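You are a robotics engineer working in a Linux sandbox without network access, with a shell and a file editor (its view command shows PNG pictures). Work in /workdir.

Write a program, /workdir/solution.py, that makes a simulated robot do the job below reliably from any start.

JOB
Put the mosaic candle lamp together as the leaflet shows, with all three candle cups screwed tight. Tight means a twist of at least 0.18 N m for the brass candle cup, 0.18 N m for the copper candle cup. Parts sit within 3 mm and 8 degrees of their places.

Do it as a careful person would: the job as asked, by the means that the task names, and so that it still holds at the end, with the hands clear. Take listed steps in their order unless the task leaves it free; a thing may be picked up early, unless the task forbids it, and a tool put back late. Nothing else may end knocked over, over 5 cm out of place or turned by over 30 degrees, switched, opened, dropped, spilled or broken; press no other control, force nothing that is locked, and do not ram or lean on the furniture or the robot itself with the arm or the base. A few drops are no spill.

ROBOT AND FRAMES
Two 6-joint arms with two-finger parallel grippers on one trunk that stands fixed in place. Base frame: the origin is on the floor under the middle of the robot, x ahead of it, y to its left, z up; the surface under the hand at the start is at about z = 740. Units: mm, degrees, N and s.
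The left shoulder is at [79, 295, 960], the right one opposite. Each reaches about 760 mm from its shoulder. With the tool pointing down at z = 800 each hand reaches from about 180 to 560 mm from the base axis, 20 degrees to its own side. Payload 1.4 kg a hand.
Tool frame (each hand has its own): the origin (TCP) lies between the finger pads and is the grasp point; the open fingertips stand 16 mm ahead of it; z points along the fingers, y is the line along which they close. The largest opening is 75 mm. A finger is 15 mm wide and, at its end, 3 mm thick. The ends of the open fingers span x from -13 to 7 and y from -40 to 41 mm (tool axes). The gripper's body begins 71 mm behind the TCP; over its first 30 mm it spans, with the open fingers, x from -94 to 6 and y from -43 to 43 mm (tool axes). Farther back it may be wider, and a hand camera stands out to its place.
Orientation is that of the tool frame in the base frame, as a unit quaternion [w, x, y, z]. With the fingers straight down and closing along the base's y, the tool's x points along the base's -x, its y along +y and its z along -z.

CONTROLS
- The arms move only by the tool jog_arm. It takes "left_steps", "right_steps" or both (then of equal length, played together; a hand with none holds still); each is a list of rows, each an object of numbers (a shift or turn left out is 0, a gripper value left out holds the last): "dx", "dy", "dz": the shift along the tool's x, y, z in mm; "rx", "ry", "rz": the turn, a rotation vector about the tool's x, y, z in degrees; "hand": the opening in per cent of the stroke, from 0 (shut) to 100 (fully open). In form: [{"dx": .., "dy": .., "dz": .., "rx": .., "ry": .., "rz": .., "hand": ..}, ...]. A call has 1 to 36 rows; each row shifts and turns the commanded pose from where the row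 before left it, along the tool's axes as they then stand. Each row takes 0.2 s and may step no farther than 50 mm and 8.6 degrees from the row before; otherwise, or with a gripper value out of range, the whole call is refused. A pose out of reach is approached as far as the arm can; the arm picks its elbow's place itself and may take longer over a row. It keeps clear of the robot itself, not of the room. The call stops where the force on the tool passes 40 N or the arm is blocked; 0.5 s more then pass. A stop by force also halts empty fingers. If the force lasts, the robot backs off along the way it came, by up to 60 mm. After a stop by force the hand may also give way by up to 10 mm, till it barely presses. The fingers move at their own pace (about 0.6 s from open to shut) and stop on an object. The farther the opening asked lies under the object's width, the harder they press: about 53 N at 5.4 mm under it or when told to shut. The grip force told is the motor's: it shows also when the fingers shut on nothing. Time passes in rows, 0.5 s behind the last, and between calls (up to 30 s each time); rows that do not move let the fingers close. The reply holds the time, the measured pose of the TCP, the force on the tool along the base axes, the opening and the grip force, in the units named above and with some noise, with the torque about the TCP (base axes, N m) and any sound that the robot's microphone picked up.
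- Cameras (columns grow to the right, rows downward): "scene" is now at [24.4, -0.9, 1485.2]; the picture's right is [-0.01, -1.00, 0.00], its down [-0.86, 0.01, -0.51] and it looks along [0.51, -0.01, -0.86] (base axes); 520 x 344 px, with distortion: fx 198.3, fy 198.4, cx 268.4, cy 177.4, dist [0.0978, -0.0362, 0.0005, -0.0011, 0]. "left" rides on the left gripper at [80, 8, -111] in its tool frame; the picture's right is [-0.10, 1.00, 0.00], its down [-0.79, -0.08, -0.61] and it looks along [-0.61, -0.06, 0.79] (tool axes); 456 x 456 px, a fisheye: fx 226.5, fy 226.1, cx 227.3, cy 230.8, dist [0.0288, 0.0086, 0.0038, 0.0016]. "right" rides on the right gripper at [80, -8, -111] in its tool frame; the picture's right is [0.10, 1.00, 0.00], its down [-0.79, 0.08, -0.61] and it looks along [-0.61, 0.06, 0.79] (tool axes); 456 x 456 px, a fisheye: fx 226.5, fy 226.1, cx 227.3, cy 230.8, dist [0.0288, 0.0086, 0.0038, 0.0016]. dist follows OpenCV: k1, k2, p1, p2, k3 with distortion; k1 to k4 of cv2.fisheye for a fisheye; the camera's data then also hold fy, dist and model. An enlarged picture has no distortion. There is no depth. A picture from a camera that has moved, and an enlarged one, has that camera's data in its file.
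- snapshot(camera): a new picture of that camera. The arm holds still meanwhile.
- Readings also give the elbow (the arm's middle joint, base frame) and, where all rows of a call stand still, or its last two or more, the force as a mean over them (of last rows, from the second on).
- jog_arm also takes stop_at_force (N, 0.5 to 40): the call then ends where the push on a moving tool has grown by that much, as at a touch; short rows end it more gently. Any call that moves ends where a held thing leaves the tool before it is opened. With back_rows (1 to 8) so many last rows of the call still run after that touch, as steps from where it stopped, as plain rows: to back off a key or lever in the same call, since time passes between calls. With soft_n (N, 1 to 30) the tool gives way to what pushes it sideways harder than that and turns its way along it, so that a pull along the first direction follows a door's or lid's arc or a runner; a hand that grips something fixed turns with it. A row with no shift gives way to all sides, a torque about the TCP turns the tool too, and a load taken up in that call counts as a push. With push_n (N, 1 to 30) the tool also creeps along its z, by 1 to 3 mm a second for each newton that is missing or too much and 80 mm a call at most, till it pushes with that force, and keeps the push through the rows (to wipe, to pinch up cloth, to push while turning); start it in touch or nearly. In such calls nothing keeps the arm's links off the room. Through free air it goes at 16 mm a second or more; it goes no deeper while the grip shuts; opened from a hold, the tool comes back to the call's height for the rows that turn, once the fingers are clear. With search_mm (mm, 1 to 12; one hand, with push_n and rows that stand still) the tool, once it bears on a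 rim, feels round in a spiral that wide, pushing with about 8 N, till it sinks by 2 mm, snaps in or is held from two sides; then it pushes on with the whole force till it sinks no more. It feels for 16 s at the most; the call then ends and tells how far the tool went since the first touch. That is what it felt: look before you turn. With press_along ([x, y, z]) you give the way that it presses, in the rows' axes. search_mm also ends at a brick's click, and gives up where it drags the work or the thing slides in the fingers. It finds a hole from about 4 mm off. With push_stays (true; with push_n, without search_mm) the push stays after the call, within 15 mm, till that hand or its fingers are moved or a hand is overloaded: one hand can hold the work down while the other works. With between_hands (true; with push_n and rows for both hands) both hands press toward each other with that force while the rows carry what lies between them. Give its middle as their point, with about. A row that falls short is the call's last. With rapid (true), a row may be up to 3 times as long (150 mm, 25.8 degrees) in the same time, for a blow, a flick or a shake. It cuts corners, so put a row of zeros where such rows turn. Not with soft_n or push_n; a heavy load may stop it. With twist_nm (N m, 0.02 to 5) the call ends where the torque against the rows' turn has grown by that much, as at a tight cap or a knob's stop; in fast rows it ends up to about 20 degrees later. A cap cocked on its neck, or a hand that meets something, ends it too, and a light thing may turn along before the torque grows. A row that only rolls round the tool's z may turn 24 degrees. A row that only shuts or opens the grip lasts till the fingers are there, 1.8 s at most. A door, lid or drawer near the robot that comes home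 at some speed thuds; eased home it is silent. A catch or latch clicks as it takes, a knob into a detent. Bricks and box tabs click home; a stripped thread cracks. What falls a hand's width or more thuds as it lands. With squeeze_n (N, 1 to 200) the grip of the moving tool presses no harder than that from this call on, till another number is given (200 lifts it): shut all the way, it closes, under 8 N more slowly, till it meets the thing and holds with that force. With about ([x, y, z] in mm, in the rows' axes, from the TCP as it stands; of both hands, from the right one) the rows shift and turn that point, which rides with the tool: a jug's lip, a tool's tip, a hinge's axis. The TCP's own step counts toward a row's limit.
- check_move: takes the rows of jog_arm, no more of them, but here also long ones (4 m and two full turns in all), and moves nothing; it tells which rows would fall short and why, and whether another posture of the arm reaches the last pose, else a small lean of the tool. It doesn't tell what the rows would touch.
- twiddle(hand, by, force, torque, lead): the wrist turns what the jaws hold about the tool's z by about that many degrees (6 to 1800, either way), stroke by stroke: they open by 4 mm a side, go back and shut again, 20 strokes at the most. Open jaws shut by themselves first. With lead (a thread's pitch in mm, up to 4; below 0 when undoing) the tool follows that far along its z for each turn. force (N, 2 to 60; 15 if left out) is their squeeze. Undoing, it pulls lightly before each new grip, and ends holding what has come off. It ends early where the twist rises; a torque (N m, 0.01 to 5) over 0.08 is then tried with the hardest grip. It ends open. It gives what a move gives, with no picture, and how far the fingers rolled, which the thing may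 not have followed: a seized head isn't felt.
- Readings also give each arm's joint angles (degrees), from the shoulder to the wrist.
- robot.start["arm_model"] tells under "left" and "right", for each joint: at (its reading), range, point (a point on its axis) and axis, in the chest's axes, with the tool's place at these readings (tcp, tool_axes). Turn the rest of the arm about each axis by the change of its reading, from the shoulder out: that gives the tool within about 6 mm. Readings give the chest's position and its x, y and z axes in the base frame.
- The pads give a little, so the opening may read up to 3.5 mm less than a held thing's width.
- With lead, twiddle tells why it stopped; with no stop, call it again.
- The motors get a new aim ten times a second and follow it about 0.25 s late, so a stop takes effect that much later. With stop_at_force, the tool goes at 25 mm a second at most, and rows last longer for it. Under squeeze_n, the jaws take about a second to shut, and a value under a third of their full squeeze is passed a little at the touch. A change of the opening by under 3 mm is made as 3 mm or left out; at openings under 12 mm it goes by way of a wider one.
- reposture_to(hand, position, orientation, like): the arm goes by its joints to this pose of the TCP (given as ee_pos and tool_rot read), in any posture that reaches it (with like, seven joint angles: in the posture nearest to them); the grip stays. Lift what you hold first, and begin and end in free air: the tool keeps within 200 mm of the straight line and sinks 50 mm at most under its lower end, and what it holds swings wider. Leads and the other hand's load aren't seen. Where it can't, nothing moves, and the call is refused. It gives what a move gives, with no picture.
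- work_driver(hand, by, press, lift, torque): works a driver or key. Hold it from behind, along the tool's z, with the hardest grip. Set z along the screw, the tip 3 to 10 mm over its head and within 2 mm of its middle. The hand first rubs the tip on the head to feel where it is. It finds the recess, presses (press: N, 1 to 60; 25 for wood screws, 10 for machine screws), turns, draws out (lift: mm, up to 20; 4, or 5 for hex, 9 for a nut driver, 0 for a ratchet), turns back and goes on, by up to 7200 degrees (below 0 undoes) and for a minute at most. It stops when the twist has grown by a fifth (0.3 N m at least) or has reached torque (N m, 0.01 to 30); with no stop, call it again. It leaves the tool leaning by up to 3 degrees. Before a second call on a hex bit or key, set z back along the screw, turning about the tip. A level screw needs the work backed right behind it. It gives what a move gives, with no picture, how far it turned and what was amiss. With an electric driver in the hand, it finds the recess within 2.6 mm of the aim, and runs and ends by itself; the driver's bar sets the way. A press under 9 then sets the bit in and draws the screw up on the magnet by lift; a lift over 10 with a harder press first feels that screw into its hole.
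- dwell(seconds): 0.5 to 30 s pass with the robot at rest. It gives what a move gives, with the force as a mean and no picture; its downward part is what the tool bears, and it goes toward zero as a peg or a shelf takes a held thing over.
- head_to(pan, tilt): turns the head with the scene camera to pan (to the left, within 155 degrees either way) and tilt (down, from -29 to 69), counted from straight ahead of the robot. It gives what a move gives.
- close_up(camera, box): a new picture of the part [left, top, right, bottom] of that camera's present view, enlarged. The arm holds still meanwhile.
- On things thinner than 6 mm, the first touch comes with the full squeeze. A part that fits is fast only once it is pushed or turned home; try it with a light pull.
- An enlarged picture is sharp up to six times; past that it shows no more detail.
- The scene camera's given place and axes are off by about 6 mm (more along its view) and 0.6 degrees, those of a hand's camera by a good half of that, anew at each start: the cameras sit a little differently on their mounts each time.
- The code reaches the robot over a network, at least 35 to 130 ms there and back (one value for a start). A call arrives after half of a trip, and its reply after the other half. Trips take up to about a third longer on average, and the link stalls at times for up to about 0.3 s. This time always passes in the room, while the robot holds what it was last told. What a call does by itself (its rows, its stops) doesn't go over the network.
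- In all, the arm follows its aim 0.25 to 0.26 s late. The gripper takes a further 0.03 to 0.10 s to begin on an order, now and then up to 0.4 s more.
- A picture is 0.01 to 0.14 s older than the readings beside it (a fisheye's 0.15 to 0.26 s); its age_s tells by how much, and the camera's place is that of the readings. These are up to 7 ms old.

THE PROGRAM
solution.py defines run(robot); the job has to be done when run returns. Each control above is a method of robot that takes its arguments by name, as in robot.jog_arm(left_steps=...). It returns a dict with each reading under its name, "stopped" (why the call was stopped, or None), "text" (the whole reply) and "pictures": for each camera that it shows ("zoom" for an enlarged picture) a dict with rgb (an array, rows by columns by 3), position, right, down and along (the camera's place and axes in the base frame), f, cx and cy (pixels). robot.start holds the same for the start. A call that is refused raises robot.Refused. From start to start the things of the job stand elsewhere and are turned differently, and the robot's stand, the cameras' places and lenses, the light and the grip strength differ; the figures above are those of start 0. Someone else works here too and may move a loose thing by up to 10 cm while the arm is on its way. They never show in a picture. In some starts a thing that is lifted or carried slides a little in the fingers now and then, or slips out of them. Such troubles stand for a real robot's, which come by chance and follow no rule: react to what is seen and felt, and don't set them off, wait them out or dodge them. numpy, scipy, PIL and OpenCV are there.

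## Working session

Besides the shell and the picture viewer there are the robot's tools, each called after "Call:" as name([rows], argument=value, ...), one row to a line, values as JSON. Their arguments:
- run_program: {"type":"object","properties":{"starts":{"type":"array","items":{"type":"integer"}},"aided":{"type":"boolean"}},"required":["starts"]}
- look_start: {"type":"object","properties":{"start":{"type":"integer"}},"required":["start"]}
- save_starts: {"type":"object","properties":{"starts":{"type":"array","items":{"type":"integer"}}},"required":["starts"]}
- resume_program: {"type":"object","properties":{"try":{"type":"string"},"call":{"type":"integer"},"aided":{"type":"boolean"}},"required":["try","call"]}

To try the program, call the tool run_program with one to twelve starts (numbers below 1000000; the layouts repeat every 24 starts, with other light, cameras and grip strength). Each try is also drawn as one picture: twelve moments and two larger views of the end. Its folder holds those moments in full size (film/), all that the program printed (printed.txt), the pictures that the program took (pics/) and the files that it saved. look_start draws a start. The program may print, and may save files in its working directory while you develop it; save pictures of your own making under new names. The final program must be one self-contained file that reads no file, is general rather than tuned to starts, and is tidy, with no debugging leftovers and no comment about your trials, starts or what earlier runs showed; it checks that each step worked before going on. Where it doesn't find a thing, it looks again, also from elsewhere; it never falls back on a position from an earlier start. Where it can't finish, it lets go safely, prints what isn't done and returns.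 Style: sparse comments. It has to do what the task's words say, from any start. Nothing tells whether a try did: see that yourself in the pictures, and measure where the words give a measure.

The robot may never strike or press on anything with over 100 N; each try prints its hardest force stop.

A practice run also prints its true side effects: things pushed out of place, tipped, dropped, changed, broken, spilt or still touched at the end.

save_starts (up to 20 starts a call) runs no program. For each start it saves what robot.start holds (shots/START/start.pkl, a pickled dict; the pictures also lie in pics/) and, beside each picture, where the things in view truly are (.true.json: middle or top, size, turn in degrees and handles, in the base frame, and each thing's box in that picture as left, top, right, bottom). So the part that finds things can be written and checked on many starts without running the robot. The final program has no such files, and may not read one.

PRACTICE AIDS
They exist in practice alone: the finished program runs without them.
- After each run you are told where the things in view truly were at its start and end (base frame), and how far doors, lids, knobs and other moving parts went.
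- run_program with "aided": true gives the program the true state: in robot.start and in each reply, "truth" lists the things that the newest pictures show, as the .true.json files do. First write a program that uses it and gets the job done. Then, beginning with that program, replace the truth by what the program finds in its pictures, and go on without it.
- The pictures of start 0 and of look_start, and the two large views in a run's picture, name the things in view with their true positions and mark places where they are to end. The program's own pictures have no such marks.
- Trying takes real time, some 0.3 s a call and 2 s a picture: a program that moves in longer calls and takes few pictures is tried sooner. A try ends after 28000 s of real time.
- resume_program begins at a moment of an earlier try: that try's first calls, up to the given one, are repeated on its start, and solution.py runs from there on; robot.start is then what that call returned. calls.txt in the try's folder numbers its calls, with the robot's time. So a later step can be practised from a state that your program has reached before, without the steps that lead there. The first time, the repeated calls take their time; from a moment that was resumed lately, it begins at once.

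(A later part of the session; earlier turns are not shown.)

```bash
cd /workdir; ls; cat build.sh; wc -l src/*; cat src/70_plan.py
```

```text
__pycache__
build.sh
dev
pics
rod
runs
shots
snap
sol_v030.py
solution.py
src
start0
#!/bin/bash
# build.sh final | dev | resume STATE.pkl
cd /workdir
if [ "$1" = final ]; then cat src/*.py > solution.py; python3 -m py_compile solution.py; wc solution.py; exit; fi
d=/workdir/snap/$(date +%m%d_%H%M%S); mkdir -p $d; cat src/*.py > $d/all_src.py; cp dev/lib.py dev/exp.py dev/trace_.py $d/
if [ "$1" = dev ]; then B="tap,_=begin(robot);job=Job(Rig(tap))"; else B="tap,job=begin(robot,'$(realpath $2)')"; fi
cat > solution.py <<EOF
import sys
sys.path.insert(0,'$d')
from trace_ import *
def run(robot):
    $B
    ${3:-pass}
    finish(tap,job)
EOF
python3 -c "import solution" && echo built $d
   143 src/10_base.py
   134 src/20_shapes.py
   194 src/30_vision.py
    54 src/40_belief.py
   206 src/50_robot.py
   101 src/60_things.py
   175 src/62_scan.py
   114 src/65_space.py
   419 src/70_plan.py
   226 src/80_bench.py
   190 src/85_hands.py
   358 src/90_job.py
  2314 total


# ---------------------------------------------------------------- choosing grips and places

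NEVER = 1e3
TRAIL = 150.0  # a towed bar swings about a point this far behind the hand
TURNS = spin(2, rad(np.arange(0, 360, 10.0)))
TURNS_LYING = rad([-110, -50, 0, 50, 110, 180])
# Overturned parts that a hand cannot turn right round are let go at this lean and height, and settle on their base.
TIPPED = [("bell", 40, 0), ("pan", 66, 28)]
# The leaflet's steps: part, colour, side of the lamp, height of its seat, height of what it has to pass over.
STEPS = [("bell", "brass", 0, 32, 173), ("ball", "painted", 0, 58, 173), ("bar", "brass", 0, 102, 173), ("column", "brass", 0, 114, 173),
         ("pan", "brass", 1, 114, 127), ("pan", "brass", -1, 114, 127), ("pan", "brass", 0, 159, 173),
         ("cup", "brass", 1, 118, 127), ("cup", "brass", -1, 118, 127), ("cup", "copper", 0, 163, 173),
         ("candle", "white", 1, 134, 152), ("candle", "white", -1, 134, 152), ("candle", "white", 0, 179, 197),
         ("shade", "blue", 1, 118, 182), ("shade", "blue", -1, 118, 182), ("shade", "red", 0, 163, 227)]
# Per kind: height on the part, the point along the finger that meets it, and the width there.
HOLDS = {
    "foot": [(60, 0, 8), (90, 0, 8), (104, 0, 8)],
    "bell": [(5, 11, 43)],
    "ball": [(22, 0, 50), (24, 10, 50)],
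    "bar": [(6, 11, 32)],
    "column": [(22, 0, 28), (40, 9, 28)],
    "pan": [(7, 11, 59.5)],
    "cup": [(22, 8, 27)],
    "candle": [(32, 9, 18), (35, 12, 18)],
    "shade": [(39, 0, 60), (76, 9, 45)],
}
# Tilts of the hand with which a part may go onto the lamp: least, best, most.
FITTING_TILT = {"bell": (-30, -22, -15), "ball": (-30, -20, -10), "bar": (-15, -5, 0), "column": (-10, 5, 30), "pan": (-15, 0, 35),
                "candle": (-15, 0, 42), "shade": (-10, 10, 60)}


class Grip:
    """A way of holding a part: T is the tool's pose in the part's frame."""

    def __init__(self, T, width, cost=0.0, fitting=NEVER, spare=14):
        self.T, self.width, self.cost, self.fitting = T, width, cost, fitting
        self.opening, self.key = min(width + spare, STROKE), T.round(1).tobytes()


class Move:
    """One carrying of a part: hold is the tool's pose on the part, place the tool's pose at the end,
    goal the part's."""

    def __init__(self, cost, arm, grip, hold, place, goal, final=False):
        self.cost, self.arm, self.grip, self.hold, self.place, self.goal, self.final = cost, arm, grip, hold, place, goal, final


def pinch(height, tilt, depth, middle=1):
    return up(height) @ aimed(0, rad(tilt)) @ pose([-middle, 0, -depth])


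def off_floor(T, floor=2):
    return up(max(0, floor - (apply(T, FINGER_SPHERES[:, :3])[:, 2] - FINGER_SPHERES[:, 3]).min())) @ T


def grips(kind):
    out = [Grip(pinch(27, 0, 0, 0), 28, 0, 0)] if kind == "cup" else []
    low, best, high = FITTING_TILT.get(kind, (0, 0, -1))
    for k, (height, depth, width) in enumerate(HOLDS[kind]):
        for tilt in {best, -30, -15, 0, 15, 30, 42, 48, 53, 57, 61, 66, 72}:
            fitting = abs(tilt - best) / 25 if k == 0 and low <= tilt <= high else NEVER
            out.append(Grip(off_floor(pinch(height, tilt, depth)), width, k + abs(tilt) / 100, fitting))
    return out


def lying_grips(kind):
    if kind in ("bar", "pan"):
        return [Grip(up(HEIGHT[kind]) @ spin(0, np.pi) @ grip.T, grip.width) for grip in grips(kind) if kind == "pan"]
    height, _, width = HOLDS[kind][0]
    depth, length = 12 if kind == "candle" else 8, HEIGHT[kind]
    out = [Grip(pinch(height, way * tilt, depth), width, abs(tilt - 90) / 200, spare=20)
           for tilt in (140, 125, 110, 90, 70, 55, 48, 44, 40) for way in (1, -1)]
    out += [Grip(pinch(length / 2 + way * (length / 2 - 8), tilt - way * 90, 11), width, 2, spare=26)
            for tilt in (46, 52, 55, 58) for way in (1, -1)]
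    if kind in ("cup", "column"):
        ends = up(length / 2) @ spin(1, -np.pi / 2)
        out += [Grip(ends @ spin(2, turn) @ pinch(0, tilt, depth), length, 1.5) for tilt in (0, 25, 45, 54) for turn in rad([-90, 90])]
    return out


def towing_grips():
    """Grips on the bar's +x end: by the disc, or else by the stud."""
    end = pose([ARM_REACH, 0, 0])
    return [Grip(end @ spin(2, rad(turn + flip)) @ off_floor(pinch(6, tilt, 11)), 32, abs(turn) / 60)
            for turn in (-30, -15, 0, 15, 30) for flip in (0, 180) for tilt in (15, 30, 42, 50)] + [
        Grip(end @ turn @ off_floor(pinch(19, tilt, 11), 14), 8, 2) for turn in TURNS[::2] for tilt in (30, 42, 50, 56)]


def fingertips(tilt, roll, floor):
    """The tool's pose at which the shut fingertips end just over the origin."""
    return off_floor(aimed(0, rad(tilt)) @ spin(2, rad(roll)) @ up(-15), floor)


def raking_grips():
    """Shut fingertips set into a pan. Rolling the hand lifts its camera off the table, so that it can reach farther."""
    return [Grip(pose([-5, 0, 0]) @ fingertips(tilt, roll, 4), 0, abs(roll) / 30, spare=0)
            for tilt, rolls in ((42, [0]), (50, [0]), (56, [-35, 35]), (61, [-50, 50]), (65, [-62, 62])) for roll in rolls]


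def pushing_hands():
    """Poses of a shut hand that pushes. Tilted and rolled, it gets under the bar."""
    rolls = {0: [0], 25: [-90, 0, 90, 180], 45: [-90, -45, 0, 45, 90], 60: [-90, -60, 60, 90]}
    return np.array([turn @ fingertips(tilt, roll, 6) for turn in TURNS[::2] for tilt in rolls for roll in rolls[tilt]])


def likenesses(kind, T):
    """Poses that a part at T may be taken to have, and what each costs."""
    if kind == "bar":
        return T @ TURNS[::18], np.zeros(2)
    if abs(T[2, 2]) > .9:
        return T @ TURNS, np.abs(wrap(np.arange(0, 360, 10), 90)) / 30 * (kind == "foot")
    return T @ spin(2, heading(T[2, :2])) @ TURNS[::18], np.zeros(2)


def effort(arm, tools, opening, rows, lifts, care=1):
    """Cost of having the tool at each of these poses and at these heights above them."""
    cost, hand = np.full(len(tools), NEVER), hand_spheres(opening)
    poses = up(np.array(lifts, float))[:, None] @ tools
    ok = np.flatnonzero(joints(arm.side, poses)[1].min(0) > -12)
    ok = ok[over_table(carried(hand, tools[ok])) > 1] if len(ok) else ok
    if len(ok):
        q, room = arm.solve(poses[:, ok])
        room = room.min(0)
        ok, q, room = ok[room > 0], q[:, room > 0], room[room > 0]
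    if len(ok):
        S = np.concatenate([carried(hand, poses[:, ok].reshape(-1, 4, 4)), forearm(arm.side, q.reshape(-1, 6))], 1)
        clear = clearance(S, np.vstack([rows, parked(-arm.side)]), 16).reshape(len(lifts), -1).min(0)
        cost[ok] = np.where(clear > 0, care * 25 / (np.minimum(room, 30) + 3) + 12 / (clear.clip(0) + 2), NEVER)
    return cost


def lifts_for(kind):
    return np.linspace(0, 140 if kind == "foot" else 100, 4)


def across(T):
    """The foot's pose, counted so that its x is the one of its four directions that runs most nearly left."""
    return T @ spin(2, np.pi / 2 + wrap(heading(T[:3, 0]), np.pi / 2) - heading(T[:3, 0]))


def lamp_room(T):
    """The floor space that the finished lamp takes."""
    return np.array([(*T[:2, 3], heading(across(T)[:3, 0]), a, 0, r, TABLE, 1000) for a, r in ((0, 76), (ARM_REACH, 36))])


def lamp_blocks(T):
    return np.vstack([blocks("foot", T, 5)] + [blocks(kind, across(T) @ pose([side * ARM_REACH, 0, z]), 5) for kind, _, side, z, _ in STEPS])


def awkwardness(T):
    return ((T[0, 3] - 288) / 25) ** 2 + (T[1, 3] / 40) ** 2 + (deg(wrap(heading(T[:3, 0]), np.pi / 2)) / 22) ** 2


def hand_space(tools):
    """Blocks round a hand at these poses, to keep other things out of."""
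    return np.array([(*apply(T, X)[:2], 0, 0, 0, r, TABLE, 1000)
                     for T in tools for X, r in (([0, 0, 0], 35), ([-44, 0, -90], 65), ([86, 0, -120], 25))])


class Planner:
    """Knows what is where, and finds ways through it."""

    def __init__(self, rig):
        self.rig, self.things, self.leaflets, self.foot, self.site, self.rim = rig, [], [], None, None, None

    def loose(self):
        return [thing for thing in self.things if thing.carrier is None and not thing.fitted and thing is not self.foot]

    def lamp(self):
        return [thing for thing in self.things if thing.fitted]

    def rows(self, skip=(), close=()):
        rows = [ROBOT_BODY] + [blocks("leaflet", T, 12) for T in self.leaflets]
        rows += [blocks(thing.kind, thing.T, 1 if thing in close else 5) for thing in self.things
                 if thing not in skip and not isinstance(thing.carrier, Arm)]
        return np.vstack(rows)

    def touched(self, S, things):
        return [thing for thing in things if clearance(S, blocks(thing.kind, thing.T, 5), 10).min() < 4]

    def inland(self, kind, poses):
        """How far within the table's edge a part would lie at these poses."""
        return -(apply(poses, SKIN[kind][:, :3])[..., :2] @ self.rim[:, :2].T + self.rim[:, 2]).max((-1, -2))

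    def overhung(self, kind, T):
        """Whether a part at T would strike the lamp on being lifted."""
        return clearance(carried(SKIN[kind], up(np.linspace(40, 100, 4)) @ T), self.rows(self.loose())).min() < 0

    def ways(self, thing):
        return grips(thing.kind) + ([] if thing.T[2, 2] > .9 and thing.carrier is None else lying_grips(thing.kind))

    def holds(self, kind, T, ways, rows, wanted=True, entry=None, askew=(0,)):
        """Per arm and grip, the cost of holding a part at T and the best tool pose for it."""
        rows = np.vstack([rows, blocks(kind, T, 1)])
        lifts = np.linspace(0, entry, 5) if entry else lifts_for(kind)
        poses, extra = likenesses(kind, T)
        extra, turns = np.add.outer(np.abs(askew) / 4, extra).ravel(), spin(2, rad(askew))[:, None]
        costs, best = np.full((2, len(ways)), NEVER), np.zeros((2, len(ways), 4, 4))
        for a, g in np.argwhere(np.broadcast_to(wanted, costs.shape)):
            tools = poses @ ways[g].T
            pads = pose(apply(tools, [[0, 0, 9]])[:, 0])
            tools = (pads @ turns @ inv(pads) @ tools).reshape(-1, 4, 4)
            cost = effort(self.rig.arms[a], tools, ways[g].opening, rows, lifts, 2 if entry else 1) + extra
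            costs[a, g], best[a, g] = cost.min(), tools[cost.argmin()]
        return costs, best

    def spots(self, thing, keep_out):
        """Free places for a part, well within reach and spread out."""
        turns = TURNS[:18:3] if thing.kind == "bar" else TURNS[:1]
        grid = np.stack(np.meshgrid(np.arange(240, 570, 20), np.arange(-460, 470, 20), TABLE), -1).reshape(-1, 3)
        poses = (pose(grid)[:, None] @ turns).reshape(-1, 4, 4)
        room = clearance(carried(SKIN[thing.kind], poses), np.vstack([self.rows([thing]), lamp_room(self.site), *keep_out]), 60)
        room[self.inland(thing.kind, poses) < 20] = 0
        away = norm(np.abs(poses[:, :2, 3]) - [340, 230], axis=1)
        out = []
        for k in np.argsort(away / 5 - room):
            if room[k] > 14 and all(norm(poses[k, :2, 3] - T[:2, 3]) > 65 for T in out):
                out.append(poses[k])
        seats = [resting(thing.kind, pitch) for pitch in PITCHES[thing.kind] if pitch % 180]
        seats += [up(height) @ resting(kind, pitch) for kind, pitch, height in TIPPED if kind == thing.kind]
        lying = [T @ spin(2, heading(shoulder(side) - T[:3, 3]) + turn) @ seat for seat in seats if thing.T[2, 2] < .9
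                 for side in SIDE.values() for T in [T for T in out if side * T[1, 3] > 0][:8 if side * thing.T[1, 3] > 0 else 2]
                 for turn in TURNS_LYING]
        return out[:26] + lying

    def carry(self, thing, target=None, entry=None, keep_out=()):
        """The next move that brings a part to the target on the lamp, maybe by way of the table.
        Without a target the part is only got out of the way."""
        kind, ways, rows, moves = thing.kind, self.ways(thing), self.rows([thing], self.lamp() if thing.raised else ()), []
        if thing.carrier is None and not thing.raised and self.overhung(kind, thing.T):
            return None
        if thing.carrier is None:
            straight = self.holds(kind, thing.T, ways, rows)
            skew = self.holds(kind, thing.T, ways, rows, askew=(0, -10, 10, -20, 20)) if thing.lying else straight
        else:
            ways.append(Grip(inv(thing.seat), thing.carrier.gap + 2))
            costs = np.full((2, len(ways)), NEVER)
            costs[self.rig.arms.index(thing.carrier), -1] = 0
            straight = skew = costs, np.broadcast_to(thing.carrier.tool, costs.shape + (4, 4))
        toll, last = np.array([(grip.cost + 4, grip.fitting) for grip in ways]).T

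        def offer(costs, places, goal, final=False):
            here, picks = straight if goal[2, 2] > .9 else skew
            here = here + [[3 * thing.grips_tried[arm.name, grip.key] for grip in ways] for arm in self.rig.arms]
            a, g = np.unravel_index((here + costs).argmin(), costs.shape)
            moves.append(Move((here + costs)[a, g], self.rig.arms[a], ways[g], inv(thing.T) @ picks[a, g], places[a, g], goal, final))

        if target is None:
            rows = np.vstack([rows, lamp_blocks(self.site)])
        else:
            fits, places = self.holds(kind, target, ways, self.rows([thing], self.lamp()), last < NEVER, entry)
            last = last + fits
            offer(toll + last, places, target, True)
        spots = [] if skew[0].min() >= NEVER or moves and moves[0].cost < last.min() + 13 else self.spots(thing, keep_out)
        if spots:
            wanted = ((skew[0] < NEVER) | (last < NEVER)).any(0) | (thing.T[2, 2] < .9)
            there, places = map(np.array, zip(*[self.holds(kind, T, ways, rows, wanted) for T in spots]))
            upright = np.array(spots)[:, 2, 2]
            finish = np.select([upright > .9, upright > .3], [(there + toll + last).min((1, 2)), 60], NEVER)
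            legs = (there[:, None] + there + toll).min((2, 3))
            for _ in range(2):
                finish = np.minimum(finish, (legs + finish).min(1))
            for k, T in enumerate(spots):
                offer(there[k] + toll + min(finish[k], 200 if thing.carrier else NEVER), places[k], T)
        best = min(moves, key=lambda move: move.cost, default=None)
        return best if best and best.cost < NEVER else None

    def crowding(self, thing):
        """The fewest neighbours that keep the hands from a part, and the space that has to be cleared."""
        others, ways = [other for other in self.loose() if other is not thing], self.ways(thing)
        costs, tools = self.holds(thing.kind, thing.T, ways, self.rows(self.loose()), askew=(0, -20, 20) if thing.lying else (0,))
        options = []
        for a, g in np.argwhere(costs < NEVER):
            found = self.touched(carried(hand_spheres(ways[g].opening), up(lifts_for(thing.kind)) @ tools[a, g]), others)
            if found:
                options.append((costs[a, g] + 4 * len(found), found, hand_space([tools[a, g]])))
        return min(options, key=lambda option: option[0], default=(0, [], None))[1:]

    def trapped(self):
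        """Parts that could not be reached any more once the lamp stands."""
        rows = np.vstack([self.rows(self.things), lamp_blocks(self.site)])
        return [thing for thing in self.loose() if norm((thing.T - self.site)[:2, 3]) < 240 and thing.kind != "bar"
                and self.holds(thing.kind, thing.T, self.ways(thing), rows)[0].min() > 6]

    def drag(self, thing, ways, paths, costs, poses, extra=0):
        """The best way to slide a part along one of the paths, the things in its way, and the space it needs."""
        kind, loose, lifts = thing.kind, [other for other in self.loose() if other is not thing], lifts_for(thing.kind)
        fixed, start = self.rows([thing, *loose]), paths[0][0]
        rows = fixed if kind == "pan" else np.vstack([fixed, blocks(kind, start)])
        starts = []
        for arm, grip in itertools.product(self.rig.arms, ways):
            cost = effort(arm, poses @ grip.T, grip.opening, rows, lifts) + extra
            cost += grip.cost + 3 * thing.grips_tried[arm.name, grip.key]
            starts += [(cost[k], arm, grip, inv(start) @ poses[k] @ grip.T) for k in np.argsort(cost)[:3] if cost[k] < NEVER]
        starts = sorted(starts, key=lambda each: each[0])[:14]
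        spaces = [np.vstack([blocks(kind, T)[0] + [0, 0, 0, 0, 0, 9 * (kind == "bar"), 0, 0] for T in path]
                            + ([lamp_room(path[-1])] if kind == "foot" else [])) for path in paths]
        skins = [carried(SKIN[other.kind], other.T[None]) for other in loose]
        berths = [min(16, clearance(S, blocks(kind, thing.T))[0] - 2) for S in skins]
        blockers = [{other for other, S, berth in zip(loose, skins, berths) if clearance(S, space, 30)[0] < berth} for space in spaces]
        best, least = (NEVER, None, [], None), min(5, clearance(carried(SKIN[kind], thing.T[None]), fixed)[0] - 1)
        for k in np.argsort([cost + 4 * len(found) for cost, found in zip(costs, blockers)]) if starts else ():
            if costs[k] + 4 * len(blockers[k]) + starts[0][0] + 2 > best[0]:
                break
            clear = clearance(carried(SKIN[kind], paths[k]), fixed)
            for cost, arm, grip, hold in starts if clear.min() >= least else ():
                tools = paths[k] @ hold
                cost += costs[k] + effort(arm, tools[-1:], grip.opening, fixed, lifts)[0]
                if cost < best[0] and effort(arm, tools[1:-1:2], grip.width, fixed, [0]).max() < NEVER:
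                    S = carried(hand_spheres(grip.opening), np.vstack([tools, up(lifts) @ tools[0], up(lifts) @ tools[-1]]))
                    found = blockers[k] | set(self.touched(S, loose))
                    if cost + 4 * len(found) < best[0]:
                        move = Move(cost, arm, grip, inv(thing.T) @ tools[0], tools[1:], paths[k][-1] @ inv(start) @ thing.T)
                        best = (cost + 4 * len(found), move, [other for other in loose if other in found], np.vstack([spaces[k], hand_space(tools)]))
        return best

    def drag_foot(self, foot):
        """Plans to slide the foot to where both arms can work on the lamp from above."""
        T = foot.T
        goals = [pose([x, y, TABLE]) @ spin(2, heading(T[:3, 0]) + rad(turn))
                 for x in (270, 290, 310, 330) for y in range(-120, 121, 30) for turn in range(-45, 46, 15)]
        goals = sorted((goal for goal in goals if self.inland("foot", goal) > 4), key=awkwardness)[:140]
        paths = [between(T, goal, np.linspace(0, 1, 12)) for goal in goals]
        return self.drag(foot, grips("foot"), paths, [awkwardness(goal) for goal in goals], *likenesses("foot", T))[1:]

    def drag_bar(self, bar):
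        """Plans to tow the bar by one end to where a hand can get at its middle."""
        ways, plans = grips("bar"), []
        holds = np.array([turn @ grip.T for grip in ways for turn in TURNS[::18]])
        tolls = np.repeat([5 * (grip.fitting >= NEVER) + grip.cost for grip in ways], 2)
        for start in bar.T @ TURNS[::18]:
            paths, costs = [], []
            for angle, length in itertools.product(rad(np.arange(-105, 106, 15)), range(60, 330, 40)):
                pulled = np.linspace(0, length, 12)
                turned = angle - 2 * np.arctan(np.tan(angle / 2) * np.exp(-pulled / TRAIL))
                path = start @ pose(np.outer(pulled, [np.cos(angle), np.sin(angle), 0]) + EX * ARM_REACH) @ spin(2, turned) @ pose(-EX * ARM_REACH)
                tools = up(np.array([[0], [100]])) @ path[-1] @ holds
                room = np.max([joints(arm.side, tools)[1].min(0) for arm in self.rig.arms], 0)
                cost = np.where(room > 8, 25 / room.clip(8, 30) + tolls, NEVER).min()
                if cost < NEVER and min(clearance(carried(SKIN["bar"], path[-1:]), lamp_room(self.site))[0], self.inland("bar", path[-1])) > 15:
                    paths.append(path)
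                    costs.append(cost + length / 100)
            plans += [self.drag(bar, towing_grips(), paths, costs, start[None])] if paths else []
        return min(plans, key=lambda plan: plan[0], default=(0, None, [], None))[1:]

    def drag_pan(self, pan):
        """Plans to rake a pan in to where a hand can close round it."""
        rows = np.vstack([self.rows(self.loose()), lamp_room(self.site)])
        goals = [pose(apply(spin(2, heading(shoulder(side) - pan.middle) + rad(turn)), EX * length)) @ pan.T
                 for side in SIDE.values() for turn in (-20, 0, 20) for length in (60, 100, 140)]
        costs = [self.holds("pan", T, grips("pan"), rows)[0].min() + norm(T - pan.T) / 100 + NEVER * (self.inland("pan", T) < 20) for T in goals]
        paths = [between(pan.T, T, np.linspace(0, 1, 12)) for T in goals]
        return self.drag(pan, raking_grips() if lean(pan.T) < 10 else [], paths, costs, *likenesses("pan", pan.T))[1:]

    def ways_in(self, arm, tools, sweep, rows, body):
        """Paths by which a shut hand comes down, runs in to one of these poses beside the body and sweeps on; with their costs."""
        cost, near = np.zeros(len(tools)), np.vstack([rows, body])
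        for shift, obstacles in ((HERE, near), *((shift, rows) for shift in sweep)):
            cost = np.maximum(cost, effort(arm, shift @ tools, 0, obstacles, [0]))
            tools, cost = tools[cost < NEVER], cost[cost < NEVER]
        for run in range(0, 121, 20):
            starts = pose(unit(tools[:, :3, 2] * [1, 1, 0]) * -run) @ tools
            cost = np.maximum(cost, effort(arm, starts, 0, near, [0]))
            total = np.maximum(cost, effort(arm, starts, 0, near, np.linspace(0, 100, 6))) + run / 40
            yield from ((total[k], np.array([starts[k], tools[k], *(sweep @ tools[k])])) for k in np.argsort(total)[:2] if total[k] < NEVER)

    def push_part(self, thing):
        """Plans to push a part with shut fingertips to where a hand can close round it."""
        kind, loose = thing.kind, [other for other in self.loose() if other is not thing]
        fixed, skin, hands, plans = self.rows([thing, *loose]), carried(SKIN[kind], thing.T[None]), pushing_hands(), []
        for turn, length in itertools.product(TURNS[::2], (45, 85)):
            way, grip = turn[:3, 0], Grip(turn, 0, spare=0)
            sweep = pose(np.outer(np.linspace(0, length + 12, 5), way))
            path = sweep @ thing.T
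            clear = clearance(carried(SKIN[kind], path), fixed)
            if clear.min() < min(5, clear[0] - 1) or self.inland(kind, path[-1]) < 20:
                continue
            goal = pose(way * length) @ thing.T
            worth = min(self.holds(kind, goal, self.ways(thing), fixed)[0].min() + NEVER * self.overhung(kind, goal), 50)
            worth += max(0, 270 - goal[0, 3]) / 2 - clear[-1] / 4
            tip = thing.middle + way * (((skin[0, :, :3] - thing.middle) @ way).min() - 12)
            for arm in self.rig.arms:
                for cost, tools in self.ways_in(arm, pose([*tip[:2], TABLE]) @ hands, sweep[1:], fixed, blocks(kind, thing.T, 2)):
                    plans.append((cost + worth + 3 * thing.grips_tried[arm.name, grip.key], arm, grip, tools, path))
        options = []
        for cost, arm, grip, tools, path in sorted(plans, key=lambda plan: plan[0])[:60]:
            S = carried(hand_spheres(0), np.vstack([up(lifts_for(kind)) @ tools[0], between(*tools[:2], [.5]), tools[1:]]))
            found = [other for other in loose if self.touched(S, [other]) or self.touched(carried(SKIN[kind], path[1:]), [other])]
            space = np.vstack([hand_space(tools), *(blocks(kind, T) for T in path)])
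            options.append((cost + 4 * len(found), Move(cost, arm, grip, None, tools, path[-1]), found, space))
        return min(options, key=lambda option: option[0], default=(0, None, [], None))[1:]

    def route(self, arm, goal, opening):
        """Joint angles through which the arm gets to the goal, well over everything on the table."""
        rows = np.vstack([self.rows(), parked(-arm.side), (500, 0, 0, 900, 900, 0, TABLE, TABLE + (80 if self.things else 175))])
        spheres = hand_spheres(opening)
        if arm.load:
            spheres = np.vstack([spheres, carried(SKIN[arm.load.kind], arm.load.seat)])

        def clear(a, b):
            q = np.linspace(a, b, int(deg(np.abs(b - a).max()) / 2.5) + 2)
            tools = true_tool(arm.side, q, arm.errors)
            return clearance(np.concatenate([carried(spheres, tools), forearm(arm.side, q)], 1), rows, 16).min()

        folds = [rad([0, -back, back * fold, 0, 0, 0]) for back in (5, 10, 17, 25, 35, 50) for fold in (0, .6, 1.2)]
        steps, ends = pose([[x, y * arm.side, z] for z in (0, 30, 70, 130) for x, y in ((0, 0), (40, 0), (20, 60))][1:]), []
        for q in (arm.q, goal):
            raised, room = arm.solve(steps @ true_tool(arm.side, q, arm.errors))
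            least = min(clear(q, q) - 1.5, 12)
            vias = [via for via in (*(q + folds), *raised[room > 0]) if (via > Q_LOW).all() and clear(q, via) >= least]
            ends.append([(0, q, least)] + [(norm(via - q), via, 12) for via in vias])
        pairs = sorted(itertools.product(*ends), key=lambda pair: pair[0][0] + pair[1][0])
        for floor in (6, 0):
            for (_, a, least_a), (_, b, least_b) in pairs:
                if clear(a, b) >= max(min(least_a, least_b), floor):
                    return [a, b, goal]
        raise Trouble(f"no free way for the {arm.name} arm")
```

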